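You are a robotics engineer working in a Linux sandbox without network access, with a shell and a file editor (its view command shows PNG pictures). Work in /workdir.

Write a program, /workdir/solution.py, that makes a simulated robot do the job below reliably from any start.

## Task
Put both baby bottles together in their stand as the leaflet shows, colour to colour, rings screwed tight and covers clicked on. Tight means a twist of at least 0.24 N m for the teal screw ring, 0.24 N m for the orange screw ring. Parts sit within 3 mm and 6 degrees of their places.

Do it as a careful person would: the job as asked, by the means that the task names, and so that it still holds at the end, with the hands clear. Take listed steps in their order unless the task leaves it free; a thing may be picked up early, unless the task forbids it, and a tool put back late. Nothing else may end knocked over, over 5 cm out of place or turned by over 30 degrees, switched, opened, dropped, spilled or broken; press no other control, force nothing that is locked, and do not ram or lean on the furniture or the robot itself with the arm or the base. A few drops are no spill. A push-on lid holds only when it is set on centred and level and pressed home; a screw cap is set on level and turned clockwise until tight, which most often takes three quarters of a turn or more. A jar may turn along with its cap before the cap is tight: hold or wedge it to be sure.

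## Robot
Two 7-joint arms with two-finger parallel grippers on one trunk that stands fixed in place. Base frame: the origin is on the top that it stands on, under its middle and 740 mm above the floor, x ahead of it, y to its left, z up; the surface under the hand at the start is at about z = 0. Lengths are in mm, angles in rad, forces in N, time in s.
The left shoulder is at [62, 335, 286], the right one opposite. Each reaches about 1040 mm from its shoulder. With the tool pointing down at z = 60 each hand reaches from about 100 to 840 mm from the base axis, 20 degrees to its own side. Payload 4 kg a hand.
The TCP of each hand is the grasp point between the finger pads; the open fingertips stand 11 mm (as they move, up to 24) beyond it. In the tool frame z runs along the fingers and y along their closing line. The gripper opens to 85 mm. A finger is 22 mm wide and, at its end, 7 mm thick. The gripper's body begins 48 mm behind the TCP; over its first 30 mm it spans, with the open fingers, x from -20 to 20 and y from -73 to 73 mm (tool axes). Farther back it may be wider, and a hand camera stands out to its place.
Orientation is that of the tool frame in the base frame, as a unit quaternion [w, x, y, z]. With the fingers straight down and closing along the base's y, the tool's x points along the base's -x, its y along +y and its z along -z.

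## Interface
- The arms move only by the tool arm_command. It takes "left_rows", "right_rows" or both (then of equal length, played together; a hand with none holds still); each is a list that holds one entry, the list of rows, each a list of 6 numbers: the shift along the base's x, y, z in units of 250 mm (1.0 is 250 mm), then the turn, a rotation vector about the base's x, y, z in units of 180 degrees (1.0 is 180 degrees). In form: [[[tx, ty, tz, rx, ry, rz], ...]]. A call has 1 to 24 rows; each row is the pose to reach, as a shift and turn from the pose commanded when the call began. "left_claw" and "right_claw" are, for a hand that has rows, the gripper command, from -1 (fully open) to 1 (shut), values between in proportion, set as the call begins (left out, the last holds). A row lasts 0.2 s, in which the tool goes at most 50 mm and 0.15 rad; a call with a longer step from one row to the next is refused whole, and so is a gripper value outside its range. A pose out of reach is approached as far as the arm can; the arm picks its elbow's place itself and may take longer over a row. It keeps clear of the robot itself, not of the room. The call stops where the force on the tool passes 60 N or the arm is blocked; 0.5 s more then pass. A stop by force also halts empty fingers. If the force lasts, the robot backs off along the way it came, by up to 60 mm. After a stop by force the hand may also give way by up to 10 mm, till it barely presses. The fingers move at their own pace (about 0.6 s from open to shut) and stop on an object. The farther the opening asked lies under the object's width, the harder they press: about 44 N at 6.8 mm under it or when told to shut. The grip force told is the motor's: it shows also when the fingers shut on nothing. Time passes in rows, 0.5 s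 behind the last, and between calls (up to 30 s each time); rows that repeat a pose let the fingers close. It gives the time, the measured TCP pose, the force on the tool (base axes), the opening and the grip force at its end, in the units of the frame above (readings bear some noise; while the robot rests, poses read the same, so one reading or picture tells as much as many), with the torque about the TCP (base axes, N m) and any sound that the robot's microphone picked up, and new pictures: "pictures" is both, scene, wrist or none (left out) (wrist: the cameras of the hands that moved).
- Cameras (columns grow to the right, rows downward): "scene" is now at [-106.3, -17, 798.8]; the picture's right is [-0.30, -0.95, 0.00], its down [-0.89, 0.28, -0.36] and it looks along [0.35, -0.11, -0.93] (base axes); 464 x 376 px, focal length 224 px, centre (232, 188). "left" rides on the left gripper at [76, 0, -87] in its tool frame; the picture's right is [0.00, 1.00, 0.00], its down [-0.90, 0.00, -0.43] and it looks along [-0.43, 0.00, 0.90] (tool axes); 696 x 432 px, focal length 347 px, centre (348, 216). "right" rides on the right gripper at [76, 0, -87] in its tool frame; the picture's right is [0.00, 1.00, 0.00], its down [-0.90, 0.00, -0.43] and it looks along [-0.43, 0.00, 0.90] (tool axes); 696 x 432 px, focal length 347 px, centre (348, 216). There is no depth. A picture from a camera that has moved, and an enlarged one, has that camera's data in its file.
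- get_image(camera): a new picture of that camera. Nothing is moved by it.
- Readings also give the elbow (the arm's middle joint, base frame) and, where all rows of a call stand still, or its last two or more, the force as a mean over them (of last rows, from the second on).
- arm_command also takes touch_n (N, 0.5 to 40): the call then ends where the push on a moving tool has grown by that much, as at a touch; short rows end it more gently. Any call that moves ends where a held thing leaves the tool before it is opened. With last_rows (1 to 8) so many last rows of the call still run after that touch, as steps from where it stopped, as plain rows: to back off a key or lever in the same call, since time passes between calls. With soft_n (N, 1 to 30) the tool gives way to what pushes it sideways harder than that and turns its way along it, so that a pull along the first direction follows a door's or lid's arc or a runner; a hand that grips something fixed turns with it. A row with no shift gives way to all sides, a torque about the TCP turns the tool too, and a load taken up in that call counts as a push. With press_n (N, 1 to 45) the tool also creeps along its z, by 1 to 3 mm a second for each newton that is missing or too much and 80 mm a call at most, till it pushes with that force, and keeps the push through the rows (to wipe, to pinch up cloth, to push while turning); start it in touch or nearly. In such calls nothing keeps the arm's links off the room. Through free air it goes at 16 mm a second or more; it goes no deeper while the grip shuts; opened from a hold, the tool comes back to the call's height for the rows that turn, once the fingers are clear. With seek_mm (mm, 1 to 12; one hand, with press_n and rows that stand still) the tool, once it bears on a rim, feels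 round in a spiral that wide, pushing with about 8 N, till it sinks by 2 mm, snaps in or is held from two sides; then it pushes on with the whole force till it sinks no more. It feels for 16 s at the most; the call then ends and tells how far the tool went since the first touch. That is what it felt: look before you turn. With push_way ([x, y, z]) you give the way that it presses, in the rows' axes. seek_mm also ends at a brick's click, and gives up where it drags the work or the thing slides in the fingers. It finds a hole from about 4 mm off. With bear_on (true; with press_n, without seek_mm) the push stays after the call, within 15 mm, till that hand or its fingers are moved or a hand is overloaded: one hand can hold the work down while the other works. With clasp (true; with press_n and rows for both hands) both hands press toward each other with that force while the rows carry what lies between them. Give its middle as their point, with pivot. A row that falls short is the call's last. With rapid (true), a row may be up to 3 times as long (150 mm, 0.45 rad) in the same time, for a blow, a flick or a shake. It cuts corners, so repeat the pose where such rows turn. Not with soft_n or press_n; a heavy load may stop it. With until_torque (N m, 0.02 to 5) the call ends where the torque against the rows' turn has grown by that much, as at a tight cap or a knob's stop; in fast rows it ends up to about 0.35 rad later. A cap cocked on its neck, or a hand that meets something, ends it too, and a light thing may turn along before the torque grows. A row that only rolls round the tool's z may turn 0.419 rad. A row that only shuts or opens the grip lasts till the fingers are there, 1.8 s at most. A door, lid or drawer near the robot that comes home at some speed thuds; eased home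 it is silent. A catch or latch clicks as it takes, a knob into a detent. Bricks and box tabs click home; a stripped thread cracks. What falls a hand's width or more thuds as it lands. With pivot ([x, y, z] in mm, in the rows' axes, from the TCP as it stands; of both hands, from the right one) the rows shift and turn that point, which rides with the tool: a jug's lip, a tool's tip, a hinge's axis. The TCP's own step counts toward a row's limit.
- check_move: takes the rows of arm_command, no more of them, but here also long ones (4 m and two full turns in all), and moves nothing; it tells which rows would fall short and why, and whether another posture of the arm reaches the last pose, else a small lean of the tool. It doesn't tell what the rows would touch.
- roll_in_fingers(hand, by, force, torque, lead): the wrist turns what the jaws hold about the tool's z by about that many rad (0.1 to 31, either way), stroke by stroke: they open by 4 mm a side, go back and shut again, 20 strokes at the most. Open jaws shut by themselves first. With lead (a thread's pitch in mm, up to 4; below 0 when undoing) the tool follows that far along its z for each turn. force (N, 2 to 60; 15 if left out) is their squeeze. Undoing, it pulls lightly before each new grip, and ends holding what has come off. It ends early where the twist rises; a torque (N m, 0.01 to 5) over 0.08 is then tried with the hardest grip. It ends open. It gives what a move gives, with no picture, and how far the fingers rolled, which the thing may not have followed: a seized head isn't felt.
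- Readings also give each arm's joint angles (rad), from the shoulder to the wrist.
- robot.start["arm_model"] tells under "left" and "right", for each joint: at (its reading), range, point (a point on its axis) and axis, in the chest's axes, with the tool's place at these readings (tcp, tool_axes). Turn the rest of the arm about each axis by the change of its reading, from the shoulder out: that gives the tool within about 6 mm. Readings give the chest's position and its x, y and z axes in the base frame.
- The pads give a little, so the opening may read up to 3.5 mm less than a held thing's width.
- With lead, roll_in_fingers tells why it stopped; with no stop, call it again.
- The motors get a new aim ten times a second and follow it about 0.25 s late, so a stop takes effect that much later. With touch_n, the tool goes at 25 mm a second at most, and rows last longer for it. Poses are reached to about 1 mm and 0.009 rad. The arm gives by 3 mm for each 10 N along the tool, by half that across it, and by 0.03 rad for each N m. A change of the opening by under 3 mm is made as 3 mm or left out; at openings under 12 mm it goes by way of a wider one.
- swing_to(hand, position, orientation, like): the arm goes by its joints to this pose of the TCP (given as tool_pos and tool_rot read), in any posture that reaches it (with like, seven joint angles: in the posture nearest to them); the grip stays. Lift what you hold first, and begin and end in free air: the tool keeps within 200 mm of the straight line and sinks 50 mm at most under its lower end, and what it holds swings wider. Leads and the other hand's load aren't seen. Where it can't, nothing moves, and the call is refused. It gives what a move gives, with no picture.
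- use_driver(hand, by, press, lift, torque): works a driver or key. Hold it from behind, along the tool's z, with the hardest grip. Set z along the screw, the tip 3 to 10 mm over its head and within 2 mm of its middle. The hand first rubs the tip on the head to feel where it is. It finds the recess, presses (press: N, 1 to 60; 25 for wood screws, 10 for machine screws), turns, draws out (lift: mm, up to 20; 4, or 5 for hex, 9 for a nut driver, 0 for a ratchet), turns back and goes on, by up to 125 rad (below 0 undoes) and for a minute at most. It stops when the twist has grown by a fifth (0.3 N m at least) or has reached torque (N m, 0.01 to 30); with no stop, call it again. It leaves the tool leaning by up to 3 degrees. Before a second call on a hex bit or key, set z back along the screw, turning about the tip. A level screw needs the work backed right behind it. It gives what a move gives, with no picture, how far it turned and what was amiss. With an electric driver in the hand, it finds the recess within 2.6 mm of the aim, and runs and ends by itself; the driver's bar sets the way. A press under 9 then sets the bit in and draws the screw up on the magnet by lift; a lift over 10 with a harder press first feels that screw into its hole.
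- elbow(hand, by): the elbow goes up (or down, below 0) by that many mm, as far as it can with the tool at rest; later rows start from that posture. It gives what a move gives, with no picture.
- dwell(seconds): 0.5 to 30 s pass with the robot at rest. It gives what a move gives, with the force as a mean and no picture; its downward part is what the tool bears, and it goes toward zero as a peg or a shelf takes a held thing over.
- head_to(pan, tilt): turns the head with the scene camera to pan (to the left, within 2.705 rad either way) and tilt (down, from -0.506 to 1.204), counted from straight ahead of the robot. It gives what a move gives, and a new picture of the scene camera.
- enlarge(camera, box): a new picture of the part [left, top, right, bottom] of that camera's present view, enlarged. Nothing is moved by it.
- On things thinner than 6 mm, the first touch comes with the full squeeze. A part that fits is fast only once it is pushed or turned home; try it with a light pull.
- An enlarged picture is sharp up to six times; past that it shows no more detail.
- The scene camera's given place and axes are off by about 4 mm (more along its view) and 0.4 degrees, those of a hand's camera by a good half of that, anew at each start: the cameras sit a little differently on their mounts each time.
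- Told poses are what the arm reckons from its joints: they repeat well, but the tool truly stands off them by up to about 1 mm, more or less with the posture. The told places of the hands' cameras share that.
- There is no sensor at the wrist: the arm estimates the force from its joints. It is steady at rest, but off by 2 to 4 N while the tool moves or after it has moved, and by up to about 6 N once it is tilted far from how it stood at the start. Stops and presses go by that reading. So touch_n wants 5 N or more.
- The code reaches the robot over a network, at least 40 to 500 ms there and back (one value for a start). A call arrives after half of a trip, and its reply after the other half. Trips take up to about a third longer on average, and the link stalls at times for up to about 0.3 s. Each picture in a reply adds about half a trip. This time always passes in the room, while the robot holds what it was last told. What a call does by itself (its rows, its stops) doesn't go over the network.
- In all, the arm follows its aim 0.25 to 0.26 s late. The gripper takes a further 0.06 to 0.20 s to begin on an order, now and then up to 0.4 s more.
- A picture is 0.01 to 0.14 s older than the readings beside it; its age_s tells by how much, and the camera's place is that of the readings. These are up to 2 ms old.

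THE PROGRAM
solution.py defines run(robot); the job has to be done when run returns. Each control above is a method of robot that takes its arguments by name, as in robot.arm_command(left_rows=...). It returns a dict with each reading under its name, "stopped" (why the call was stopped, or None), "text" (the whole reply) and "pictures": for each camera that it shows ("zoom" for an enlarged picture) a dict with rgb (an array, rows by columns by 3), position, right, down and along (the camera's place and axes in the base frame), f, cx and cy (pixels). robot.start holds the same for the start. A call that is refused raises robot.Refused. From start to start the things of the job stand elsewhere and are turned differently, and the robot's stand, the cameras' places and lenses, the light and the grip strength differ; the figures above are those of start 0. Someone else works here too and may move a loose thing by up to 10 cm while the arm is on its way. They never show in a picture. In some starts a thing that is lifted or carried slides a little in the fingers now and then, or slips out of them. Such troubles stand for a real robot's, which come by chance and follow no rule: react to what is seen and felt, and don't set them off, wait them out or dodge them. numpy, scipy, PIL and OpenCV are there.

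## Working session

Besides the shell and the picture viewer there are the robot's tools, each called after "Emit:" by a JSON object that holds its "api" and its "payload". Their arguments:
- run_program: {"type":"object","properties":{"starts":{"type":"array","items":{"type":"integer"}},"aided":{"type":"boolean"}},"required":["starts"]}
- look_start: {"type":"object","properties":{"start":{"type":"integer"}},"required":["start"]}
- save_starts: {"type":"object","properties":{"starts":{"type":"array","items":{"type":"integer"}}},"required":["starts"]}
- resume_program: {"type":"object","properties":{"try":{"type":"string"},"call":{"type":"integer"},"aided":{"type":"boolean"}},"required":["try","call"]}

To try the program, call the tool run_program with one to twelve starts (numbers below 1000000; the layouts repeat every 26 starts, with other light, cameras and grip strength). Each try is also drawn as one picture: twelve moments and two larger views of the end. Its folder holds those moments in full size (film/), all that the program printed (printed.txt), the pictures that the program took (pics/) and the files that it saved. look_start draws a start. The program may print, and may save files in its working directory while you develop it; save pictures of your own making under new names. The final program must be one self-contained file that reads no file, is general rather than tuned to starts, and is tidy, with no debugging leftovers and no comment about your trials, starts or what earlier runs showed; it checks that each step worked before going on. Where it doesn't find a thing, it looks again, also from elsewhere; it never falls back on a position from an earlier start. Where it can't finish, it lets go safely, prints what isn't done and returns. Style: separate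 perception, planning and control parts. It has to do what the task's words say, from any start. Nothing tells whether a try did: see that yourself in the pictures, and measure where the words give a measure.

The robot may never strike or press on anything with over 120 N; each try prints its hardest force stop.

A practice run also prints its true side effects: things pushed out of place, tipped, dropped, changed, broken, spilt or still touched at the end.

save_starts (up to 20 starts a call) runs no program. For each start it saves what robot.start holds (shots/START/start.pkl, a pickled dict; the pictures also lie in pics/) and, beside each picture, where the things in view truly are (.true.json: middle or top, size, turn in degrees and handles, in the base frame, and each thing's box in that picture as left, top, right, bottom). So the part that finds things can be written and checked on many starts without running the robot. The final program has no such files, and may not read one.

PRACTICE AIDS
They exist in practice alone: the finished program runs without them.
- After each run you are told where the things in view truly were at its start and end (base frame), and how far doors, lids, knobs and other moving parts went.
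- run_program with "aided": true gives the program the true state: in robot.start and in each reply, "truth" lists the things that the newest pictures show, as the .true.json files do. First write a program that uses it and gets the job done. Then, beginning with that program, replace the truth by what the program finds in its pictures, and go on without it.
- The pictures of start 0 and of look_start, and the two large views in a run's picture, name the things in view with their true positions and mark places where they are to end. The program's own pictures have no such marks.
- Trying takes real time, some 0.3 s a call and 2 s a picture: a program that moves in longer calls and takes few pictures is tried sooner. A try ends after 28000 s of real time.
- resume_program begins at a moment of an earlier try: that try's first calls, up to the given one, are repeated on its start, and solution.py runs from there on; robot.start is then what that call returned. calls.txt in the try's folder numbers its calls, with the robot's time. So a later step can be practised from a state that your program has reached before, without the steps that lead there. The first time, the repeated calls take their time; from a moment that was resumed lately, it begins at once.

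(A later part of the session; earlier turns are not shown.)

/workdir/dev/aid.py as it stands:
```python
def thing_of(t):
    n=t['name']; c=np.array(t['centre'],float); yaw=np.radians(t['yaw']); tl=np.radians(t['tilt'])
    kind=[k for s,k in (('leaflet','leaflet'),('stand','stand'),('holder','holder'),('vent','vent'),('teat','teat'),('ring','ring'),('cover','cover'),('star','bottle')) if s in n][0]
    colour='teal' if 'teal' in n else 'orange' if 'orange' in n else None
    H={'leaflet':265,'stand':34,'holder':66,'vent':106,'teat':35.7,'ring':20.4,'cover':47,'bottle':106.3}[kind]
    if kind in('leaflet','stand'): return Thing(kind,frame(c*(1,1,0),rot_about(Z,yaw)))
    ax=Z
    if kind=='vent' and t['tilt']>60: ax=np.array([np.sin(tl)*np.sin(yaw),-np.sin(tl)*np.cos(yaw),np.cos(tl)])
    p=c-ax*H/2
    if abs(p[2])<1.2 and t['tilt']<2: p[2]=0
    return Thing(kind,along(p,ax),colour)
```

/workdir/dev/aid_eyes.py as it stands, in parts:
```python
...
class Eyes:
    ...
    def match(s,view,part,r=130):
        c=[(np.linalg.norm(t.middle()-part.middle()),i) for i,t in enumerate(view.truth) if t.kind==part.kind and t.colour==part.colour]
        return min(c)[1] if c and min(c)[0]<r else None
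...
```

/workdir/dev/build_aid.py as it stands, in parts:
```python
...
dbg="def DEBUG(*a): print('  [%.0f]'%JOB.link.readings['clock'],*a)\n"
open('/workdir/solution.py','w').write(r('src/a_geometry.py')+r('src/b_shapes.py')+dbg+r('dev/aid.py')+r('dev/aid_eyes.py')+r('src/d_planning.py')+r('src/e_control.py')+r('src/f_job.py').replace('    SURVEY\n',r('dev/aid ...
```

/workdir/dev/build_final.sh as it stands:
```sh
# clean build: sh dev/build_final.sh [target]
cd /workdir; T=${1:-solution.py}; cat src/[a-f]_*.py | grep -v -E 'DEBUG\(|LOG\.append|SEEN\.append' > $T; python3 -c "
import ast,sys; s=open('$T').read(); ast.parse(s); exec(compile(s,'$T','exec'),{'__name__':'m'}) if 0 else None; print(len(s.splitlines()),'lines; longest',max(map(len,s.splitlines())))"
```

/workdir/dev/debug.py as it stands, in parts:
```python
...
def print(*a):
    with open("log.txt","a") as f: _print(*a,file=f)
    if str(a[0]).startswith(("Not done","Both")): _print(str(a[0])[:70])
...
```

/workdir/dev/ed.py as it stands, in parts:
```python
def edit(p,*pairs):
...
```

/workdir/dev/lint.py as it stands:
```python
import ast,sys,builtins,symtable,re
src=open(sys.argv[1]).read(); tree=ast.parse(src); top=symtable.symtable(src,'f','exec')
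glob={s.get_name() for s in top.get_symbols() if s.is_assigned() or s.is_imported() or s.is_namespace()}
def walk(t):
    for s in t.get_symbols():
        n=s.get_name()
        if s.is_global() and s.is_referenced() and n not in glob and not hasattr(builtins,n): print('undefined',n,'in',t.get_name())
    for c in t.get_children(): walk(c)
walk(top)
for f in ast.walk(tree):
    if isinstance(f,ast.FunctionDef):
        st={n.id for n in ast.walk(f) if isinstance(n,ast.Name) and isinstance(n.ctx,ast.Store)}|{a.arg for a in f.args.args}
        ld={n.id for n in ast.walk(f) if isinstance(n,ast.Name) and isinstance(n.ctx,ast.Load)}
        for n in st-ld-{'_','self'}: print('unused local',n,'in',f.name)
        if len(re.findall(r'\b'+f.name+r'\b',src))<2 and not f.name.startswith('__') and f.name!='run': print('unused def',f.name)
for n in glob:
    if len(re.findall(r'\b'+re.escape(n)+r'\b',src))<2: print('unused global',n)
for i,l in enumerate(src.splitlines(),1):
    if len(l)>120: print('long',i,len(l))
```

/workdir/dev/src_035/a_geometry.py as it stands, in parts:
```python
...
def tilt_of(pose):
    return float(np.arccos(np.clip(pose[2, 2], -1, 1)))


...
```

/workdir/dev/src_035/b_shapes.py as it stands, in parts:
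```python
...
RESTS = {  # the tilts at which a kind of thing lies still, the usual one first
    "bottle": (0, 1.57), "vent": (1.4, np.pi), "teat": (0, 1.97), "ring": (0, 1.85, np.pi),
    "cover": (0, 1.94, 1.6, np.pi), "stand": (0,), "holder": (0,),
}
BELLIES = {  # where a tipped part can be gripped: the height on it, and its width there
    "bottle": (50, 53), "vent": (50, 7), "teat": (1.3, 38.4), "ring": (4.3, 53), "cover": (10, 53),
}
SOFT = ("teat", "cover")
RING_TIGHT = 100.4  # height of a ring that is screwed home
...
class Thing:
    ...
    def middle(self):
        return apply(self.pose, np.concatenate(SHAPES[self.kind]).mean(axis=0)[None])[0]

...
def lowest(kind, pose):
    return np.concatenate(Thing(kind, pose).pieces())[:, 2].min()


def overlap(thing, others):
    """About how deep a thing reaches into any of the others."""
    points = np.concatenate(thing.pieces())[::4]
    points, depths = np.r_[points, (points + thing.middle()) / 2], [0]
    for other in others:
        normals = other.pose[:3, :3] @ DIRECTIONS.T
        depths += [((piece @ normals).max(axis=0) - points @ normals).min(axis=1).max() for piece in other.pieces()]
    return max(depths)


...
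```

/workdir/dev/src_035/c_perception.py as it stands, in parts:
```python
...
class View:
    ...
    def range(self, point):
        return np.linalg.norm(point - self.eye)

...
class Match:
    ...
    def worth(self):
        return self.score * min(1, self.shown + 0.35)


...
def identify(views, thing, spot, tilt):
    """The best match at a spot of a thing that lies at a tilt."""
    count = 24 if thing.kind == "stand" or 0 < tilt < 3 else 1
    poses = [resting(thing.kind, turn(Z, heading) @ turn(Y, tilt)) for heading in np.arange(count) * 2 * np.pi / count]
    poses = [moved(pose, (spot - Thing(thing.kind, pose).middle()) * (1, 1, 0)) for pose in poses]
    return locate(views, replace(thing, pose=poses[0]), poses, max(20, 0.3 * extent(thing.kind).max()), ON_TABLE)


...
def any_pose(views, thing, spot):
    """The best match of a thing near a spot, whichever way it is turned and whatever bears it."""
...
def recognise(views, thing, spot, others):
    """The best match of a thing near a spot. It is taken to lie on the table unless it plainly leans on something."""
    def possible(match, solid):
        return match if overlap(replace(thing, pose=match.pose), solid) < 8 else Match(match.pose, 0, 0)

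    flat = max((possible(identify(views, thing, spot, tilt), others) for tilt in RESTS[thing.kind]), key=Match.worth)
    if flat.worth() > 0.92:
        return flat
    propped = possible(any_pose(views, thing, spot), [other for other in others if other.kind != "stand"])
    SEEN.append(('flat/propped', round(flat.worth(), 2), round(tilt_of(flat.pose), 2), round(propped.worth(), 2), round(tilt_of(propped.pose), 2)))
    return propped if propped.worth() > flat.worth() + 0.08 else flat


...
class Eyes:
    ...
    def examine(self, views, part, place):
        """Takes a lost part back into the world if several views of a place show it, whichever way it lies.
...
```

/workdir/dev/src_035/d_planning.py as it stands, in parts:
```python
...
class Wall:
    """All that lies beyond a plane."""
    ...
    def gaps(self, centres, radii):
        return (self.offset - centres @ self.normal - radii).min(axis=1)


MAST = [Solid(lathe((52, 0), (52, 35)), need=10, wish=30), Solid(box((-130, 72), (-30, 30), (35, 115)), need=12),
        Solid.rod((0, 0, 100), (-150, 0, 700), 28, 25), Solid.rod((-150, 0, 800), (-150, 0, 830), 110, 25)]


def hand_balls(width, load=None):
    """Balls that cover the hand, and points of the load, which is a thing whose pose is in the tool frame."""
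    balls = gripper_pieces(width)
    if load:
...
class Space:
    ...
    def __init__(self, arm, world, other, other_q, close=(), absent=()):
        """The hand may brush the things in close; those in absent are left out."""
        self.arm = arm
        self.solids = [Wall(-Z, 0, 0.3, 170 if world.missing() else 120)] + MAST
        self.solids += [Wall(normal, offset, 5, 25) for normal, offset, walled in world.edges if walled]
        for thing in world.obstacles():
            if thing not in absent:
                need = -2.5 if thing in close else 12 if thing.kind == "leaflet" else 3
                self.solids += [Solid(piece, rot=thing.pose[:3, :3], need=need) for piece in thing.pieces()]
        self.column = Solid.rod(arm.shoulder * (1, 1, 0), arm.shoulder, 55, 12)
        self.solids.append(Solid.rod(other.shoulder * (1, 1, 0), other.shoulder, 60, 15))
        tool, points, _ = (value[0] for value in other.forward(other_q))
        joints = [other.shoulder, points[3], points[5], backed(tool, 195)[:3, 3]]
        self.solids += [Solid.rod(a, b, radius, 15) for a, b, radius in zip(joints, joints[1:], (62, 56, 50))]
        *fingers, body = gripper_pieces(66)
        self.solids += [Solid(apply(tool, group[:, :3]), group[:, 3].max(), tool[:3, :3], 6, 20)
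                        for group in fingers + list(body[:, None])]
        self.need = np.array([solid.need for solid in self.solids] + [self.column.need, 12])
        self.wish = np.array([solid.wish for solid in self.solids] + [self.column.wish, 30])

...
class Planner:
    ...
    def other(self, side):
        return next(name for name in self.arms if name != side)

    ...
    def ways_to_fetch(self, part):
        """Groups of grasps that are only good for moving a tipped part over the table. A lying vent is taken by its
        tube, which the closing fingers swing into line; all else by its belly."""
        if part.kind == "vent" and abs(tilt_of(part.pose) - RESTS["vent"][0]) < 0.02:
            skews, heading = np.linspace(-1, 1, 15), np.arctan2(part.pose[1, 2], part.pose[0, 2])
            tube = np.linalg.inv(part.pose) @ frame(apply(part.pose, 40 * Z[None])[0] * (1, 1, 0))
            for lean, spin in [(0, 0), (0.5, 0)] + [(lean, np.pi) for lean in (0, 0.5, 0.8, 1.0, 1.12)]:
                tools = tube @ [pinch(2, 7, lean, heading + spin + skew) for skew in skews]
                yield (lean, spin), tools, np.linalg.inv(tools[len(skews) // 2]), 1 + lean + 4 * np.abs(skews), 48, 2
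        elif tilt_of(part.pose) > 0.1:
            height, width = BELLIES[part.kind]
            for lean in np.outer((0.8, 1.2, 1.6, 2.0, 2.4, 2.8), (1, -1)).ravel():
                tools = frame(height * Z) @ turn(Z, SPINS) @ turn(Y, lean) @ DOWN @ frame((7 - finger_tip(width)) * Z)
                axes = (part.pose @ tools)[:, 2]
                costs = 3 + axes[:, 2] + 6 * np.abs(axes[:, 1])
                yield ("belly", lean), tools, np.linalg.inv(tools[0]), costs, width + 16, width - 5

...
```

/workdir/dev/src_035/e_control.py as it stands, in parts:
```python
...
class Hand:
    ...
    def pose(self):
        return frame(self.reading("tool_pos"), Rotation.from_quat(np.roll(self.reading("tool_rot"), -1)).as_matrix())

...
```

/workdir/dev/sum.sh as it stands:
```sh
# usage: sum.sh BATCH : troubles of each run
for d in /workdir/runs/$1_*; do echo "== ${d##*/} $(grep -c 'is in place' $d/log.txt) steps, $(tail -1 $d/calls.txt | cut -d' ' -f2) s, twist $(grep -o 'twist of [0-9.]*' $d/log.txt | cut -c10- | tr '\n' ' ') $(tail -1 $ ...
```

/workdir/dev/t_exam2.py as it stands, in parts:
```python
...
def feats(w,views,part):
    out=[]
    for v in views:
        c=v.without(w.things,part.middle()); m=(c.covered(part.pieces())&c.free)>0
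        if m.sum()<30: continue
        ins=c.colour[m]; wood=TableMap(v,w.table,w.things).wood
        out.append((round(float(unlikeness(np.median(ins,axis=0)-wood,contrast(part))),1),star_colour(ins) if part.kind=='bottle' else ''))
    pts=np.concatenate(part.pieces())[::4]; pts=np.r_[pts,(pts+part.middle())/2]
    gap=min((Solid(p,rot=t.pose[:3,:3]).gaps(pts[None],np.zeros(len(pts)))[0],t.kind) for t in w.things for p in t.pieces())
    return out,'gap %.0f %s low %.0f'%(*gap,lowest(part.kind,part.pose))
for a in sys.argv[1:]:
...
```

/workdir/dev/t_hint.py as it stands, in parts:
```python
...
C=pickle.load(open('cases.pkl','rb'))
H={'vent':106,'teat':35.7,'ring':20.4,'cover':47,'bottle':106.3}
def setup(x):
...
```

```bash
cd /workdir/dev; export OMP_NUM_THREADS=1; (python cases.py 033 035 > cases.txt 2>&1 &) ; PYTHONPATH=. python - <<'E'
from ed import edit
edit('src/d_planning.py',
('''        return (self.offset - centres @ self.normal - radii).min(axis=1)

''','''        return (self.offset - centres @ self.normal - radii).min(axis=1)


class Brink(Wall):
    """An open edge of the table. It bars only a load, whose points have no radius, so that what slips stays on top."""

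    def gaps(self, centres, radii):
        return (self.offset - centres[:, radii == 0] @ self.normal).min(axis=1, initial=1000)

'''),
('''        self.solids += [Wall(normal, offset, 5, 25) for normal, offset, walled in world.edges if walled]
''','''        self.solids += [Wall(normal, offset, 5, 25) if walled else Brink(normal, offset, -60, 130)
                        for normal, offset, walled in world.edges]
'''),
('height, width = BELLIES[part.kind]','height, width, squeeze = BELLIES[part.kind]'),
('costs, width + 16, width - 5','costs, width + 16, squeeze'))
edit('src/b_shapes.py',
(('BELLIES = {','SOFT = ('),'''BELLIES = {  # where a tipped part can be gripped: the height on it, its width there, and the opening asked to hold it
    "bottle": (50, 53, 48), "vent": (50, 7, 2), "teat": (1.3, 38.4, 30), "ring": (4.3, 53, 48), "cover": (10, 53, 48),
}
'''),
('"""About how deep a thing reaches into any of the others."""','"""About how deep a thing reaches into any of the others; below 0, how far it is from them."""'),
('(points + thing.middle()) / 2], [0]','(points + thing.middle()) / 2], [-np.inf]'))
edit('src/c_perception.py',
('''    return propped if propped.worth() > flat.worth() + 0.08 else flat
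''','''    borne = overlap(replace(thing, pose=propped.pose), others) > -6
    return propped if propped.worth() > flat.worth() + (0.08 if borne else 0.25) else flat
'''))
E
time python t_carry.py /workdir/src; cat cases.txt | wc -l
```

```text
242
edge [ 72.3 123.8 167.8 204.2 258.4 306.8 359.7 423.2 461.8] mean 259.60
endedge [ 79.1 130.1 167.8 205.3 259.5 306.8 366.1 423.2 461.8] mean 261.81
startedge [ 82.1 141.4 190.5 239.7 335.  412.9 471.8 535.3 732.5] mean 332.54
height [119.2 161.  175.  222.8 240.6 260.3 263.5 358.3 417.6] mean 233.65
swings [1. 1. 1. 1. 1. 2. 2. 3. 4.] mean 1.45
cpu [0.  0.  0.  0.  0.  0.3 0.4 0.8 1.2] mean 0.14
rad [0.2 0.3 0.3 0.5 0.8 1.2 2.  3.1 3.3] mean 0.99
123
real	0m41.671s
user	0m41.089s
sys	0m0.454s
```

```bash
cd /workdir/dev; cat t_hint.py | head -30; cat lib.py
```

```text
from cases import *
C=pickle.load(open('cases.pkl','rb'))
H={'vent':106,'teat':35.7,'ring':20.4,'cover':47,'bottle':106.3}
def setup(x):
    ds=[load(x['run'],n) for n in x['views']]; st=[state(d) for d in ds]; w,e=st[0][:2]
    T=[t for d in ds for t in d['truth'] if np.linalg.norm(np.array(t['centre'])-x['p'])>4]
    def real(t):
        if t.kind in('leaflet','stand') or t.well: return not(t.kind==x['kind'] and np.linalg.norm(t.middle()-x['p'])<35)
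        return t.kind!=x['kind'] or (t.colour!=x['colour'] if x['colour'] else np.linalg.norm(t.middle()-x['p'])>70)
    w.things=[t for t in w.things if real(t)]
    for s,d in zip(st,ds):
        if s[3]: s[2].held+=s[3].pieces()
    return ds,w,e,[s[2] for s in st],Thing(x['kind'],frame(x['p']),x['colour'])
if __name__=='__main__':
  for i,x in enumerate(C):
    ds,w,e,views,thing=setup(x)
    alike=[p for t in w.things if t.kind=='leaflet' or t.kind=='bottle' or likeness(contrast(t),thing)>0.3 for p in t.pieces()]
    SEEN.clear(); t0=time.time()
    h=hints([v.without(blanks=alike) for v in views],thing,x['p']*(1,1,0))
    print(i,x['kind'],x['tilt'],np.linalg.norm(h[:4]-x['p'],axis=1).round(),SEEN[0],'%.1f'%(time.time()-t0))
import sys,glob,pickle,time,numpy as np
sys.path.insert(0,'/workdir/dev')
for f in sorted(glob.glob('/workdir/src/[abcd]_*.py')): exec(compile(open(f).read(),f,'exec'))
exec(open('/workdir/dev/aid.py').read())
np.set_printoptions(precision=2,suppress=True,linewidth=200)
LOG=[];SEEN=[]
def DEBUG(*a): print(*a)
def load(run,n):
    d=pickle.load(open(f'/workdir/runs/{run}/view{int(n):03d}.pkl','rb')); d['rgb']=cv2.imdecode(d['png'],1); d['run']=run; d['n']=n; return d
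_ST={}
def arms_of(run):
    if run not in _ST:
        st=pickle.load(open(f'/workdir/runs/{run}/start.pkl','rb')); _ST[run]={s:ArmModel(st['arm_model'][s],st['chest position']) for s in('left','right')}
    return _ST[run]
def state(d):
    """world, eyes, view, held thing as they were when the picture was taken"""
    w=World(); w.things=[Thing(k,p,c,wl) for k,c,wl,p in d['things']]; w.lost=[Thing(k,p,c,wl) for k,c,wl,p in d['lost']]
    w.table=d['table'] is not None and Thing('table',d['table']); w.upset=d['upset']; e=Eyes(w); A=arms_of(d['run'])
    lf=w.all('leaflet')
    if lf:
        facing=lf[0].pose[:3,0]+lf[0].pose[:3,1]
        w.edges=[(n,w.table.pose[:3,3]@n+l/2,n@facing>0) for a,l in zip(w.table.pose[:3,:2].T,TABLE) for n in(a,-a)]
    if 'side' not in d: return w,e,View(d,MAST_PIECES+[p for s in A for p in A[s].pieces(d['Q'][s])]),None
    e.corrections[d['side']]=d['corr']
    v=e.hand_view(d,MAST_PIECES+[p for s in A for p in A[s].pieces(d['Q'][s])[:-4]],d['side'],d['tool'],d['width'])
    return w,e,v,d['load'] and Thing(d['load'][0],d['tool']@d['hold'],d['load'][1])
def tile(d,v,ts,label='',size=110,out=390,gain=1.3,at=None):
    c=v.project((ts[0].middle() if at is None else np.array(at,float))[None])[0]; k=out/(2*size); M=np.array([[k,0,-(c[0]-size)*k],[0,k,-(c[1]-size)*k]])
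    im=cv2.warpAffine(np.clip(d['rgb'][...,::-1]*float(gain),0,255).astype(np.uint8),M,(out,out),flags=cv2.INTER_CUBIC)
    for t,col in zip(ts,[(0,255,0),(0,0,255),(255,255,0),(255,0,255)]*5):
        for p in (v.project(Outline(v,t).points)+0.5)@M[:,:2].T+M[:,2]-0.5: cv2.circle(im,(int(round(p[0]*4)),int(round(p[1]*4))),3,col,-1,shift=2)
    cv2.putText(im,label,(3,14),0,0.5,(0,255,255),1); return im
def sheet(ims,cols=4):
    ims=list(ims)
    while len(ims)%cols: ims.append(np.zeros_like(ims[0]))
    cv2.imwrite('/workdir/view/v.png',np.vstack([np.hstack(ims[i:i+cols]) for i in range(0,len(ims),cols)]))
def count(run): return len(glob.glob(f'/workdir/runs/{run}/view*.pkl'))
def runs(pat): return sorted(r.split('/')[-1] for r in glob.glob('/workdir/runs/'+pat))
```

```bash
cd /workdir/dev; cat > t_rule.py <<'E'
from t_hint import *
import lib
R=[]
def recognise(views, thing, spot, others):
    def possible(match, solid):
        return match if overlap(replace(thing, pose=match.pose), solid) < 8 else Match(match.pose, 0, 0)
    flat = max((possible(identify(views, thing, spot, tilt), others) for tilt in RESTS[thing.kind]), key=Match.worth)
    if flat.worth() > 0.92: R.append((flat,None,0)); return flat
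    propped = possible(any_pose(views, thing, spot), [other for other in others if other.kind != "stand"])
    gap=overlap(replace(thing, pose=propped.pose), others); R.append((flat,propped,gap))
    return propped if propped.worth() > flat.worth() + 0.08 else flat
lib.recognise=recognise
for i in list(range(len(C)))[int(sys.argv[1])::2]:
    x=C[i]; ds,w,e,views,thing=setup(x); w.lost=[thing]; SEEN.clear(); R.clear(); e.examine(views,thing,x['p'])
    def err(m):
        c=m.pose[:3,3]+m.pose[:3,2]*H[x['kind']]/2
        return 'w%.2f e%.0f dt%.0f low%.0f'%(m.worth(),np.linalg.norm(c-x['p']),abs(np.degrees(tilt_of(m.pose))-x['tilt']),lowest(x['kind'],m.pose))
    if thing in w.lost: print(i,x['kind'],x['tilt'],'LOST',[(err(f),p and err(p)) for f,p,g in R],flush=True)
    elif R[-1][1] and R[-1][1].worth()>R[-1][0].worth()+0.04: f,p,g=R[-1]; print(i,x['kind'],x['tilt'],'| flat',err(f),'| prop',err(p),'gap %.0f'%g,flush=True)
E
export OMP_NUM_THREADS=1; (python t_rule.py 0 > r0.txt 2>&1 &); time timeout 570 python t_rule.py 1 > r1.txt 2>&1; sleep 5; cat r0.txt r1.txt | sort -n | cut -c1-200
```

```text
0 bottle 90 | flat w0.61 e3 dt0 low-0 | prop w0.65 e2 dt2 low-1 gap -39
5 cover 99 | flat w0.82 e1 dt7 low0 | prop w0.88 e0 dt3 low1 gap -2
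14 ring 180 | flat w0.81 e1 dt0 low-0 | prop w0.85 e1 dt1 low-2 gap -58
15 ring 104 | flat w0.65 e1 dt2 low0 | prop w0.70 e2 dt1 low1 gap -77
20 cover 171 | flat w0.86 e2 dt9 low0 | prop w0.94 e1 dt0 low1 gap -4
24 ring 167 | flat w0.60 e5 dt13 low0 | prop w0.89 e2 dt2 low-1 gap -1
25 ring 104 LOST [('w0.60 e2 dt2 low-0', 'w0.60 e5 dt26 low-3'), ('w0.07 e46 dt76 low-0', 'w0.22 e141 dt1 low111')]
34 cover 0 | flat w0.74 e1 dt0 low-0 | prop w0.82 e3 dt7 low-5 gap 2
37 cover 9 | flat w0.76 e6 dt9 low0 | prop w0.89 e1 dt0 low0 gap -1
38 cover 90 | flat w0.00 e45 dt90 low-0 | prop w0.88 e2 dt3 low42 gap 4
40 vent 80 LOST [('w0.66 e1 dt0 low0', 'w0.67 e1 dt1 low-1'), ('w0.10 e115 dt100 low-0', 'w0.00 e25 dt28 low-5')]
43 ring 104 | flat w0.73 e1 dt2 low0 | prop w0.93 e1 dt0 low1 gap -80
59 bottle 6 | flat w0.47 e46 dt84 low-0 | prop w0.71 e2 dt168 low-0 gap 0
64 ring 104 | flat w0.59 e2 dt2 low-0 | prop w0.68 e2 dt1 low-1 gap -109
74 vent 80 | flat w0.31 e35 dt0 low-0 | prop w0.85 e2 dt1 low-1 gap -7
76 vent 78 | flat w0.87 e3 dt2 low-0 | prop w0.95 e2 dt0 low-5 gap -81
79 bottle 96 | flat w0.64 e6 dt6 low0 | prop w0.70 e5 dt16 low-1 gap -9
82 bottle 27 | flat w0.60 e38 dt63 low-0 | prop w0.81 e5 dt125 low-3 gap -132
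83 bottle 90 | flat w0.79 e2 dt0 low0 | prop w0.86 e3 dt0 low2 gap -50
84 bottle 90 | flat w0.71 e1 dt0 low0 | prop w0.81 e3 dt1 low3 gap -70
92 vent 85 | flat w0.72 e3 dt5 low0 | prop w0.77 e1 dt1 low0 gap -1
107 ring 180 | flat w0.91 e2 dt0 low-0 | prop w0.96 e2 dt1 low-1 gap -93
real	4m10.739s
user	4m8.211s
sys	0m0.251s
```

```bash
cd /workdir; sed -i 's/borne = overlap(replace(thing, pose=propped.pose), others) > -6/borne = overlap(replace(thing, pose=propped.pose), others) > -10/' src/c_perception.py; sh dev/build_final.sh /tmp/final.py; python dev/lint.py /tmp/final.py; sh dev/build.sh; cd dev; export OMP_NUM_THREADS=1; time python t_plan.py 0 3 2>&1 | tail -30
```

```text
2286 lines; longest 120
0 14s bl0:1.5/3 bl0:0.5/1 vRr(0, 0)7:1.4/3 vent missing tl0.3:3.2/2 tl0:1.7/1 rl0.3:1.3/1 rl0.3:1.4/2 cl0:1.5/2 cl0:1.8/3
3 15s br0:2.1/2 br0:0.5/1 vr-0.7:1.5/1 vr-0.7:1.5/1 tr0.3:2.5/1 tr0.3:3.0/2 rr0.3:1.7/1 rr0.95:4.5/1 cr0.3:1.9/2 cr0:1.1/1
real	0m29.387s
user	0m28.778s
sys	0m0.275s
```

Emit:
{"api": "run_program", "payload": {"starts": [182,183,184,185,186,187,188,189,192,193,201,202], "aided": true}}

```text
start 182: the program ran to its end; ended at 1010 s after 577 calls; force stops 0; side effects: none; picture: runs/036_start182/film.png
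truly, at the start (base frame, mm): bottle stand middle [215.0, -200.0, 17.0], turned -90.0 degrees; teal star bottle middle [375.0, -69.0, 53.0], turned -165.0 degrees; vent tube middle [166.0, 222.0, 12.0], turned -155.0 degrees; bottle teat middle [138.0, 22.0, 18.0], turned 102.0 degrees; orange star bottle middle [362.0, -223.0, 53.0], turned 35.0 degrees; vent tube middle [241.0, -585.0, 12.0], turned -38.0 degrees; bottle teat middle [179.0, -70.0, 18.0], turned 166.0 degrees; teal screw ring middle [211.0, 26.0, 10.0], turned -94.0 degrees; teal bottle cover middle [409.0, 153.0, 24.0], turned 97.0 degrees; orange screw ring middle [275.0, -365.0, 10.0], turned -11.0 degrees; orange bottle cover middle [80.0, -182.0, 24.0], turned 133.0 degrees; bottle leaflet middle [539.0, -225.0, 133.0], turned -93.0 degrees; tube holder middle [275.0, 160.0, 33.0], turned 180.0 degrees
truly, at the end (base frame, mm): bottle stand middle [214.0, -200.0, 17.0], turned -90.0 degrees; teal star bottle middle [215.0, -153.0, 61.0], turned 87.0 degrees; orange star bottle middle [214.0, -249.0, 61.0], turned -53.0 degrees; teal screw ring middle [215.0, -153.0, 111.0], turned 1.0 degrees; teal bottle cover middle [215.0, -153.0, 133.0], turned 84.0 degrees; orange screw ring middle [214.0, -249.0, 111.0], turned 96.0 degrees; orange bottle cover middle [214.0, -249.0, 133.0], turned 123.0 degrees
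Both bottles are put together.

start 183: the program ran to its end; ended at 793 s after 508 calls; force stops 0; side effects: none; picture: runs/036_start183/film.png
truly, at the start (base frame, mm): bottle stand middle [537.0, -3.0, 17.0], turned 51.0 degrees; teal star bottle middle [532.0, -211.0, 53.0], turned -102.0 degrees; vent tube middle [237.0, 113.0, 12.0], turned 14.0 degrees; bottle teat middle [347.0, -46.0, 18.0], turned 168.0 degrees; orange star bottle middle [824.0, -226.0, 53.0], turned -143.0 degrees; vent tube middle [670.0, -67.0, 12.0], turned 178.0 degrees; bottle teat middle [675.0, 95.0, 18.0], turned 153.0 degrees; teal screw ring middle [361.0, -146.0, 10.0], turned 141.0 degrees; teal bottle cover middle [355.0, 115.0, 24.0], turned 84.0 degrees; orange screw ring middle [771.0, -58.0, 10.0], turned -177.0 degrees; orange bottle cover middle [657.0, -254.0, 24.0], turned 56.0 degrees; bottle leaflet middle [533.0, 291.0, 133.0], turned 0.0 degrees; tube holder middle [240.0, -25.0, 33.0], turned -90.0 degrees
truly, at the end (base frame, mm): bottle stand middle [538.0, -2.0, 17.0], turned 51.0 degrees; teal star bottle middle [508.0, -39.0, 61.0], turned -140.0 degrees; bottle teat middle [568.0, 36.0, 133.0], turned 87.0 degrees; orange star bottle middle [568.0, 36.0, 61.0], turned 160.0 degrees; bottle teat middle [508.0, -39.0, 133.0], turned 78.0 degrees; teal screw ring middle [508.0, -39.0, 111.0], turned -67.0 degrees; teal bottle cover middle [508.0, -39.0, 133.0], turned 73.0 degrees; orange screw ring middle [568.0, 36.0, 111.0], turned -55.0 degrees; orange bottle cover middle [568.0, 36.0, 133.0], turned 88.0 degrees
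Both bottles are put together.

start 184: the program ran to its end; ended at 956 s after 540 calls; force stops 0; side effects: none; picture: runs/036_start184/film.png
truly, at the start (base frame, mm): bottle stand middle [521.0, -63.0, 17.0], turned 108.0 degrees; teal star bottle middle [126.0, 122.0, 53.0], turned -77.0 degrees; vent tube middle [388.0, -7.0, 12.0], turned -89.0 degrees; bottle teat middle [373.0, -72.0, 18.0], turned -142.0 degrees; orange star bottle middle [888.0, -208.0, 53.0], turned -97.0 degrees; vent tube middle [709.0, -199.0, 12.0], turned 132.0 degrees; bottle teat middle [614.0, -240.0, 18.0], turned 19.0 degrees; teal screw ring middle [232.0, -123.0, 10.0], turned -41.0 degrees; teal bottle cover middle [435.0, -223.0, 24.0], turned -60.0 degrees; orange screw ring middle [823.0, 53.0, 10.0], turned 83.0 degrees; orange bottle cover middle [682.0, 16.0, 24.0], turned 120.0 degrees; bottle leaflet middle [600.0, 200.0, 133.0], turned 1.0 degrees; tube holder middle [140.0, -25.0, 33.0], turned -90.0 degrees
truly, at the end (base frame, mm): bottle stand middle [521.0, -62.0, 17.0], turned 107.0 degrees; teal star bottle middle [535.0, -108.0, 61.0], turned 171.0 degrees; vent tube middle [535.0, -109.0, 74.0], turned 126.0 degrees; bottle teat middle [507.0, -16.0, 133.0], turned -146.0 degrees; orange star bottle middle [508.0, -16.0, 61.0], turned -110.0 degrees; bottle teat middle [534.0, -109.0, 133.0], turned -32.0 degrees; teal screw ring middle [535.0, -108.0, 111.0], turned 91.0 degrees; teal bottle cover middle [535.0, -108.0, 133.0], turned -50.0 degrees; orange screw ring middle [508.0, -16.0, 111.0], turned -113.0 degrees; orange bottle cover middle [508.0, -16.0, 133.0], turned 111.0 degrees
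Both bottles are put together.

start 185: the program ran to its end; ended at 990 s after 510 calls; force stops 0; side effects: none; picture: runs/036_start185/film.png
truly, at the start (base frame, mm): bottle stand middle [610.0, -57.0, 17.0], turned 176.0 degrees; teal star bottle middle [482.0, -317.0, 53.0], turned 173.0 degrees; vent tube middle [337.0, -57.0, 12.0], turned 32.0 degrees; bottle teat middle [305.0, -182.0, 18.0], turned 45.0 degrees; orange star bottle middle [594.0, -171.0, 53.0], turned -109.0 degrees; vent tube middle [720.0, -227.0, 12.0], turned -31.0 degrees; bottle teat middle [821.0, -108.0, 18.0], turned -100.0 degrees; teal screw ring middle [493.0, -195.0, 10.0], turned -31.0 degrees; teal bottle cover middle [444.0, 32.0, 24.0], turned 173.0 degrees; orange screw ring middle [1001.0, -168.0, 10.0], turned 48.0 degrees; orange bottle cover middle [599.0, 51.0, 24.0], turned 17.0 degrees; bottle leaflet middle [721.0, 231.0, 133.0], turned 3.0 degrees; tube holder middle [240.0, -25.0, 33.0], turned -90.0 degrees
truly, at the end (base frame, mm): bottle stand middle [611.0, -56.0, 17.0], turned 175.0 degrees; teal star bottle middle [660.0, -60.0, 61.0], turned 159.0 degrees; orange star bottle middle [563.0, -51.0, 61.0], turned -162.0 degrees; vent tube middle [660.0, -60.0, 74.0], turned 26.0 degrees; teal screw ring middle [660.0, -60.0, 111.0], turned 85.0 degrees; teal bottle cover middle [660.0, -60.0, 133.0], turned 139.0 degrees; orange screw ring middle [563.0, -51.0, 111.0], turned -111.0 degrees; orange bottle cover middle [563.0, -51.0, 133.0], turned 46.0 degrees
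Both bottles are put together.

start 186: the program ran to its end; ended at 1198 s after 789 calls; force stops 0; side effects: none; picture: runs/036_start186/film.png
truly, at the start (base frame, mm): bottle stand middle [637.0, -194.0, 17.0], turned 116.0 degrees; teal star bottle middle [359.0, 77.0, 53.0], turned 103.0 degrees; vent tube middle [445.0, -208.0, 12.0], turned 20.0 degrees; bottle teat middle [435.0, -82.0, 18.0], turned 166.0 degrees; orange star bottle middle [493.0, 90.0, 53.0], turned -128.0 degrees; vent tube middle [842.0, -84.0, 12.0], turned 98.0 degrees; bottle teat middle [712.0, 32.0, 18.0], turned -64.0 degrees; teal screw ring middle [131.0, 4.0, 10.0], turned -109.0 degrees; teal bottle cover middle [335.0, -274.0, 24.0], turned -166.0 degrees; orange screw ring middle [817.0, 132.0, 10.0], turned 59.0 degrees; orange bottle cover middle [616.0, 44.0, 24.0], turned 165.0 degrees; bottle leaflet middle [678.0, 289.0, 133.0], turned -2.0 degrees; tube holder middle [240.0, -25.0, 33.0], turned -90.0 degrees
truly, at the end (base frame, mm): bottle stand middle [638.0, -192.0, 17.0], turned 115.0 degrees; teal star bottle middle [659.0, -236.0, 61.0], turned -12.0 degrees; vent tube middle [659.0, -237.0, 74.0], turned 17.0 degrees; bottle teat middle [659.0, -237.0, 133.0], turned 5.0 degrees; orange star bottle middle [618.0, -149.0, 61.0], turned 133.0 degrees; vent tube middle [617.0, -150.0, 74.0], turned -22.0 degrees; bottle teat middle [618.0, -150.0, 133.0], turned -147.0 degrees; teal screw ring middle [659.0, -236.0, 111.0], turned -172.0 degrees; teal bottle cover middle [659.0, -236.0, 133.0], turned -71.0 degrees; orange screw ring middle [618.0, -149.0, 111.0], turned 148.0 degrees; orange bottle cover middle [618.0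, -149.0, 133.0], turned 171.0 degrees
Both bottles are put together.

start 187: the program ran to its end; ended at 856 s after 542 calls; force stops 0; side effects: none; picture: runs/036_start187/film.png
truly, at the start (base frame, mm): bottle stand middle [478.0, -176.0, 17.0], turned -88.0 degrees; teal star bottle middle [39.0, -170.0, 53.0], turned 36.0 degrees; vent tube middle [177.0, -147.0, 12.0], turned 134.0 degrees; bottle teat middle [597.0, -249.0, 18.0], turned 63.0 degrees; orange star bottle middle [675.0, -5.0, 53.0], turned 174.0 degrees; vent tube middle [668.0, -133.0, 12.0], turned 78.0 degrees; bottle teat middle [788.0, -250.0, 18.0], turned -164.0 degrees; teal screw ring middle [283.0, 80.0, 10.0], turned -11.0 degrees; teal bottle cover middle [323.0, -63.0, 24.0], turned -82.0 degrees; orange screw ring middle [677.0, 94.0, 10.0], turned -115.0 degrees; orange bottle cover middle [558.0, 21.0, 24.0], turned -56.0 degrees; bottle leaflet middle [573.0, 275.0, 133.0], turned 2.0 degrees
truly, at the end (base frame, mm): bottle stand middle [479.0, -175.0, 17.0], turned -88.0 degrees; teal star bottle middle [477.0, -127.0, 61.0], turned -27.0 degrees; orange star bottle middle [481.0, -222.0, 61.0], turned 64.0 degrees; teal screw ring middle [477.0, -127.0, 111.0], turned 82.0 degrees; teal bottle cover middle [477.0, -127.0, 134.0], turned -48.0 degrees; orange screw ring middle [481.0, -222.0, 111.0], turned -37.0 degrees; orange bottle cover middle [481.0, -222.0, 133.0], turned -89.0 degrees
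Both bottles are put together.

start 188: the program ran to its end; ended at 1538 s after 858 calls; force stops 0; side effects: none; picture: runs/036_start188/film.png
truly, at the start (base frame, mm): bottle stand middle [508.0, 135.0, 17.0], turned -23.0 degrees; teal star bottle middle [577.0, -8.0, 53.0], turned -97.0 degrees; vent tube middle [900.0, -75.0, 12.0], turned 59.0 degrees; bottle teat middle [297.0, 206.0, 18.0], turned 25.0 degrees; orange star bottle middle [355.0, 35.0, 53.0], turned -46.0 degrees; vent tube middle [37.0, -104.0, 12.0], turned 79.0 degrees; bottle teat middle [297.0, -122.0, 18.0], turned 34.0 degrees; teal screw ring middle [694.0, 186.0, 10.0], turned 176.0 degrees; teal bottle cover middle [720.0, 80.0, 24.0], turned 141.0 degrees; orange screw ring middle [494.0, -37.0, 10.0], turned -18.0 degrees; orange bottle cover middle [252.0, 98.0, 24.0], turned -79.0 degrees; bottle leaflet middle [602.0, -275.0, 133.0], turned -174.0 degrees; tube holder middle [140.0, 25.0, 33.0], turned 90.0 degrees
truly, at the end (base frame, mm): bottle stand middle [508.0, 135.0, 17.0], turned -23.0 degrees; teal star bottle middle [463.0, 154.0, 61.0], turned -124.0 degrees; orange star bottle middle [552.0, 116.0, 61.0], turned -114.0 degrees; teal screw ring middle [463.0, 154.0, 111.0], turned -28.0 degrees; teal bottle cover middle [463.0, 154.0, 133.0], turned 100.0 degrees; orange screw ring middle [552.0, 116.0, 111.0], turned 116.0 degrees; orange bottle cover middle [552.0, 116.0, 133.0], turned 26.0 degrees
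Both bottles are put together.

start 189: the program ran to its end; ended at 813 s after 509 calls; force stops 0; side effects: none; picture: runs/036_start189/film.png
truly, at the start (base frame, mm): bottle stand middle [439.0, -32.0, 17.0], turned -157.0 degrees; teal star bottle middle [789.0, 152.0, 53.0], turned -63.0 degrees; vent tube middle [997.0, 83.0, 12.0], turned -99.0 degrees; bottle teat middle [519.0, 192.0, 18.0], turned 150.0 degrees; orange star bottle middle [210.0, -71.0, 53.0], turned -1.0 degrees; vent tube middle [109.0, 184.0, 12.0], turned 15.0 degrees; bottle teat middle [619.0, 102.0, 18.0], turned 140.0 degrees; teal screw ring middle [604.0, 245.0, 10.0], turned 20.0 degrees; teal bottle cover middle [656.0, -50.0, 24.0], turned 143.0 degrees; orange screw ring middle [431.0, 102.0, 10.0], turned 96.0 degrees; orange bottle cover middle [392.0, 215.0, 24.0], turned 117.0 degrees; bottle leaflet middle [475.0, -303.0, 133.0], turned -177.0 degrees; tube holder middle [140.0, 25.0, 33.0], turned 90.0 degrees
truly, at the end (base frame, mm): bottle stand middle [439.0, -32.0, 17.0], turned -158.0 degrees; teal star bottle middle [483.0, -13.0, 61.0], turned -124.0 degrees; vent tube middle [394.0, -51.0, 74.0], turned -108.0 degrees; bottle teat middle [394.0, -51.0, 133.0], turned 68.0 degrees; orange star bottle middle [394.0, -50.0, 61.0], turned -63.0 degrees; vent tube middle [483.0, -14.0, 74.0], turned -72.0 degrees; bottle teat middle [484.0, -14.0, 133.0], turned 43.0 degrees; teal screw ring middle [483.0, -13.0, 111.0], turned 127.0 degrees; teal bottle cover middle [483.0, -13.0, 134.0], turned 165.0 degrees; orange screw ring middle [394.0, -50.0, 111.0], turned -174.0 degrees; orange bottle cover middle [394.0, -50.0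, 133.0], turned 86.0 degrees
Both bottles are put together.

start 192: the program ran to its end; ended at 899 s after 533 calls; force stops 0; side effects: none; picture: runs/036_start192/film.png
truly, at the start (base frame, mm): bottle stand middle [633.0, -60.0, 17.0], turned 3.0 degrees; teal star bottle middle [339.0, -102.0, 53.0], turned 89.0 degrees; vent tube middle [433.0, 38.0, 12.0], turned 42.0 degrees; bottle teat middle [696.0, -200.0, 18.0], turned 73.0 degrees; orange star bottle middle [579.0, 115.0, 53.0], turned -22.0 degrees; vent tube middle [834.0, -63.0, 12.0], turned -17.0 degrees; bottle teat middle [493.0, -132.0, 18.0], turned 29.0 degrees; teal screw ring middle [606.0, -221.0, 10.0], turned -96.0 degrees; teal bottle cover middle [196.0, -164.0, 24.0], turned -51.0 degrees; orange screw ring middle [779.0, -208.0, 10.0], turned 11.0 degrees; orange bottle cover middle [750.0, 40.0, 24.0], turned 55.0 degrees; bottle leaflet middle [484.0, 292.0, 133.0], turned 2.0 degrees; tube holder middle [240.0, -25.0, 33.0], turned -90.0 degrees
truly, at the end (base frame, mm): bottle stand middle [634.0, -60.0, 17.0], turned 2.0 degrees; teal star bottle middle [586.0, -63.0, 61.0], turned 6.0 degrees; orange star bottle middle [682.0, -58.0, 61.0], turned -123.0 degrees; vent tube middle [586.0, -64.0, 74.0], turned -37.0 degrees; teal screw ring middle [586.0, -63.0, 111.0], turned 31.0 degrees; teal bottle cover middle [586.0, -63.0, 133.0], turned 5.0 degrees; orange screw ring middle [682.0, -58.0, 111.0], turned 145.0 degrees; orange bottle cover middle [682.0, -58.0, 133.0], turned 47.0 degrees
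Both bottles are put together.

start 193: the program ran to its end; ended at 798 s after 495 calls; force stops 0; side effects: none; picture: runs/036_start193/film.png
truly, at the start (base frame, mm): bottle stand middle [607.0, 7.0, 17.0], turned -175.0 degrees; teal star bottle middle [639.0, -132.0, 53.0], turned -97.0 degrees; vent tube middle [288.0, -206.0, 12.0], turned 45.0 degrees; bottle teat middle [453.0, 13.0, 18.0], turned -19.0 degrees; orange star bottle middle [723.0, 124.0, 53.0], turned 84.0 degrees; vent tube middle [810.0, -37.0, 12.0], turned 61.0 degrees; bottle teat middle [510.0, -200.0, 18.0], turned -2.0 degrees; teal screw ring middle [429.0, -115.0, 10.0], turned -42.0 degrees; teal bottle cover middle [356.0, 47.0, 24.0], turned 30.0 degrees; orange screw ring middle [710.0, -212.0, 10.0], turned 158.0 degrees; orange bottle cover middle [939.0, -221.0, 24.0], turned -1.0 degrees; tube holder middle [240.0, -25.0, 33.0], turned -90.0 degrees
truly, at the end (base frame, mm): bottle stand middle [608.0, 7.0, 17.0], turned -175.0 degrees; teal star bottle middle [656.0, 12.0, 61.0], turned -144.0 degrees; vent tube middle [656.0, 12.0, 74.0], turned 84.0 degrees; orange star bottle middle [561.0, 4.0, 61.0], turned 21.0 degrees; teal screw ring middle [656.0, 12.0, 111.0], turned 117.0 degrees; teal bottle cover middle [656.0, 12.0, 133.0], turned 45.0 degrees; orange screw ring middle [561.0, 4.0, 111.0], turned -72.0 degrees; orange bottle cover middle [561.0, 4.0, 133.0], turned -19.0 degrees
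Both bottles are put together.

start 201: the program ran to its end; ended at 877 s after 538 calls; force stops 0; side effects: none; picture: runs/036_start201/film.png
truly, at the start (base frame, mm): bottle stand middle [545.0, 148.0, 17.0], turned 91.0 degrees; teal star bottle middle [626.0, -55.0, 53.0], turned 150.0 degrees; vent tube middle [753.0, -2.0, 12.0], turned -94.0 degrees; bottle teat middle [641.0, 104.0, 18.0], turned 125.0 degrees; orange star bottle middle [517.0, -67.0, 53.0], turned -48.0 degrees; vent tube middle [303.0, 200.0, 12.0], turned 50.0 degrees; bottle teat middle [345.0, -58.0, 18.0], turned 38.0 degrees; teal screw ring middle [846.0, 78.0, 10.0], turned 61.0 degrees; teal bottle cover middle [777.0, 193.0, 24.0], turned 114.0 degrees; orange screw ring middle [248.0, -69.0, 10.0], turned 29.0 degrees; orange bottle cover middle [99.0, 4.0, 24.0], turned -14.0 degrees; bottle leaflet middle [499.0, -254.0, 133.0], turned 172.0 degrees; tube holder middle [240.0, 25.0, 33.0], turned 90.0 degrees
truly, at the end (base frame, mm): bottle stand middle [545.0, 148.0, 17.0], turned 90.0 degrees; teal star bottle middle [545.0, 99.0, 61.0], turned 118.0 degrees; orange star bottle middle [545.0, 195.0, 61.0], turned -80.0 degrees; teal screw ring middle [545.0, 99.0, 111.0], turned -178.0 degrees; teal bottle cover middle [544.0, 99.0, 134.0], turned 79.0 degrees; orange screw ring middle [545.0, 195.0, 111.0], turned -122.0 degrees; orange bottle cover middle [545.0, 195.0, 133.0], turned 77.0 degrees
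Both bottles are put together.

start 202: the program ran to its end; ended at 1633 s after 861 calls; force stops 0; side effects: none; picture: runs/036_start202/film.png
truly, at the start (base frame, mm): bottle stand middle [412.0, 206.0, 17.0], turned 115.0 degrees; teal star bottle middle [467.0, 32.0, 53.0], turned -110.0 degrees; vent tube middle [648.0, -67.0, 12.0], turned 119.0 degrees; bottle teat middle [451.0, -50.0, 18.0], turned -130.0 degrees; orange star bottle middle [592.0, 185.0, 53.0], turned 43.0 degrees; vent tube middle [246.0, -72.0, 12.0], turned 105.0 degrees; bottle teat middle [169.0, -160.0, 18.0], turned -3.0 degrees; teal screw ring middle [707.0, 76.0, 10.0], turned -168.0 degrees; teal bottle cover middle [974.0, -35.0, 24.0], turned 131.0 degrees; orange screw ring middle [367.0, 37.0, 10.0], turned -72.0 degrees; orange bottle cover middle [110.0, 173.0, 24.0], turned 60.0 degrees; bottle leaflet middle [454.0, -277.0, 133.0], turned 173.0 degrees; tube holder middle [140.0, 25.0, 33.0], turned 90.0 degrees
truly, at the end (base frame, mm): bottle stand middle [413.0, 205.0, 17.0], turned 115.0 degrees; teal star bottle middle [433.0, 163.0, 61.0], turned 177.0 degrees; bottle teat middle [433.0, 162.0, 133.0], turned 175.0 degrees; orange star bottle middle [393.0, 248.0, 61.0], turned -68.0 degrees; bottle teat middle [394.0, 248.0, 133.0], turned 46.0 degrees; teal screw ring middle [433.0, 163.0, 111.0], turned -77.0 degrees; teal bottle cover middle [1090.0, -333.0, 25.0], turned -57.0 degrees; orange screw ring middle [393.0, 248.0, 111.0], turned 65.0 degrees; orange bottle cover middle [110.0, 173.0, 24.0], turned 60.0 degrees
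Not done: the cover of the teal bottle, the cover of the orange bottle
```

```bash
cd /workdir; sh dev/sum.sh 036 170 30; cat dev/follow.py
```

```text
== 036_start182 10 steps, 1010.3 s, twist 0.55 0.58  Both bottles are put together.
== 036_start183 10 steps, 793.1 s, twist 0.44 0.61  Both bottles are put together.
== 036_start184 10 steps, 955.4 s, twist 0.44 0.57  Both bottles are put together.
278 s: the teat slipped out of the right hand
== 036_start185 10 steps, 989.6 s, twist 0.52 1.02  Both bottles are put together.
883 s: the orange cover slipped out of the right hand
== 036_start186 10 steps, 1197.9 s, twist 0.49 0.47  Both bottles are put together.
56 s: the right camera's views of the orange ring do not agree
82 s: the right camera's views of the teat do not agree
748 s: the teal ring took only 0.08 N m
== 036_start187 10 steps, 855.9 s, twist 0.56 0.53  Both bottles are put together.
== 036_start188 10 steps, 1537.8 s, twist 0.79 0.67  Both bottles are put together.
331 s: the teat slipped out of the right hand
840 s: the stand is not to be found
== 036_start189 10 steps, 813.1 s, twist 0.48 0.60  Both bottles are put together.
== 036_start192 10 steps, 898.8 s, twist 0.59 0.47  Both bottles are put together.
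84 s: the teal bottle slipped out of the right hand
== 036_start193 10 steps, 797.6 s, twist 0.80 0.55  Both bottles are put together.
== 036_start201 10 steps, 876.8 s, twist 0.42 0.71  Both bottles are put together.
270 s: the teat slipped out of the left hand
== 036_start202 8 steps, 1632.9 s, twist 0.42 0.43  Not done: the cover of the tea
198 s: the vent slipped out of the right hand
1164 s: the cover has not reached its place yet
1293 s: no way to take the teal cover
1417 s: the teal cover slipped out of the left hand
1471 s: the teal cover slipped out of the left hand
1559 s: no way to take the teal cover
1577 s: no way to take the teal cover
1600 s: no way to take the teal cover
1620 s: no way to take the teal cover
# follow.py RUN kind [colour] [t0] [t1]: truth vs belief of a kind, when they change
from lib import *
run,kind=sys.argv[1:3]; col=sys.argv[3] if len(sys.argv)>3 and sys.argv[3]!='-' else None
t0=float(sys.argv[4]) if len(sys.argv)>4 else 0; t1=float(sys.argv[5]) if len(sys.argv)>5 else 1e9
key={'bottle':'star'}.get(kind,kind); H={'vent':106,'teat':35.7,'ring':20.4,'cover':47,'bottle':106.3,'stand':34}[kind]; last=None
for i in range(count(run)):
    d=pickle.load(open(f'/workdir/runs/{run}/view{i:03d}.pkl','rb'))
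    if not t0<=d['clock']<=t1: continue
    T=[t for t in d['truth'] or [] if key in t['name'] and (not col or col in t['name']) and (col or t['centre'][2]<60 or d.get('load'))]
    B=[(p,'') for k,c,w,p in d['things'] if k==kind and (not col or c==col) and (col or not w)]
    if d.get('load') and d['load'][0]==kind: B.append((d['tool']@d['hold'],'H w%.0f'%d['width']))
    f=lambda v:'(%.0f,%.0f,%.0f)'%tuple(v)
    s=' '.join(f(t['centre'])+'t%.0f'%t['tilt'] for t in T)+' | '+' '.join(f(p[:3,3]+p[:3,2]*H/2)+'t%.0f'%np.degrees(tilt_of(p))+h for p,h in B)
    if s!=last: print(i,'%.0f'%d['clock'],d['where'][:8],d.get('side','')[:1],s)
    last=s
```

```bash
cd /workdir/dev; python follow.py 036_start202 cover teal 900 | cut -c1-150; cat ../runs/036_start202/printed.txt | tail -22
```

```text
86 915 take l (979,15,24)t0 | (981,11,23)t0
87 917 take l (979,15,24)t0 | (981,12,23)t0
88 929 take l (979,-31,24)t0 | 
92 972 take r (979,-31,24)t0 | (980,-34,23)t0
93 974 take r (979,-31,24)t0 | (982,-33,23)t0
94 985 take r (986,17,24)t0 | 
98 1031 take l (986,17,24)t0 | (987,16,24)t0
100 1045 take l (964,-25,24)t0 | 
104 1093 take r (964,-25,24)t0 | (965,-27,24)t0
105 1095 take r (964,-25,24)t0 | (967,-26,24)t0
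106 1107 take r (968,23,24)t0 | 
110 1150 take l (968,23,24)t0 | (970,20,24)t0
111 1152 take l (968,23,24)t0 | (969,21,23)t0
112 1164 take l (948,-20,24)t0 | 
116 1220 take r (948,-20,24)t0 | (950,-21,24)t0
117 1222 take r (948,-20,24)t0 | (951,-21,24)t0
118 1234 take r (969,25,24)t0 | 
122 1266 take l (969,25,24)t0 | (971,23,23)t0
123 1267 take l (969,25,24)t0 | (970,23,23)t0
124 1277 take l (984,-21,24)t0 | 
131 1350 take r (984,-21,24)t0 | (985,-24,23)t0
132 1351 take r (984,-21,24)t0 | (987,-23,23)t0
133 1362 take r (987,27,24)t0 | 
137 1408 take l (987,27,24)t0 | (989,25,24)t0
139 1432 look_at r (982,26,24)t0 | 
142 1458 take l (982,26,24)t0 | (984,24,23)t0
144 1468 take l (982,25,134)t0 | (983,24,133)t0H w51
145 1478 look_at l (1090,-333,25)t112 | 
Not done: the cover of the teal bottle, the cover of the orange bottle
```

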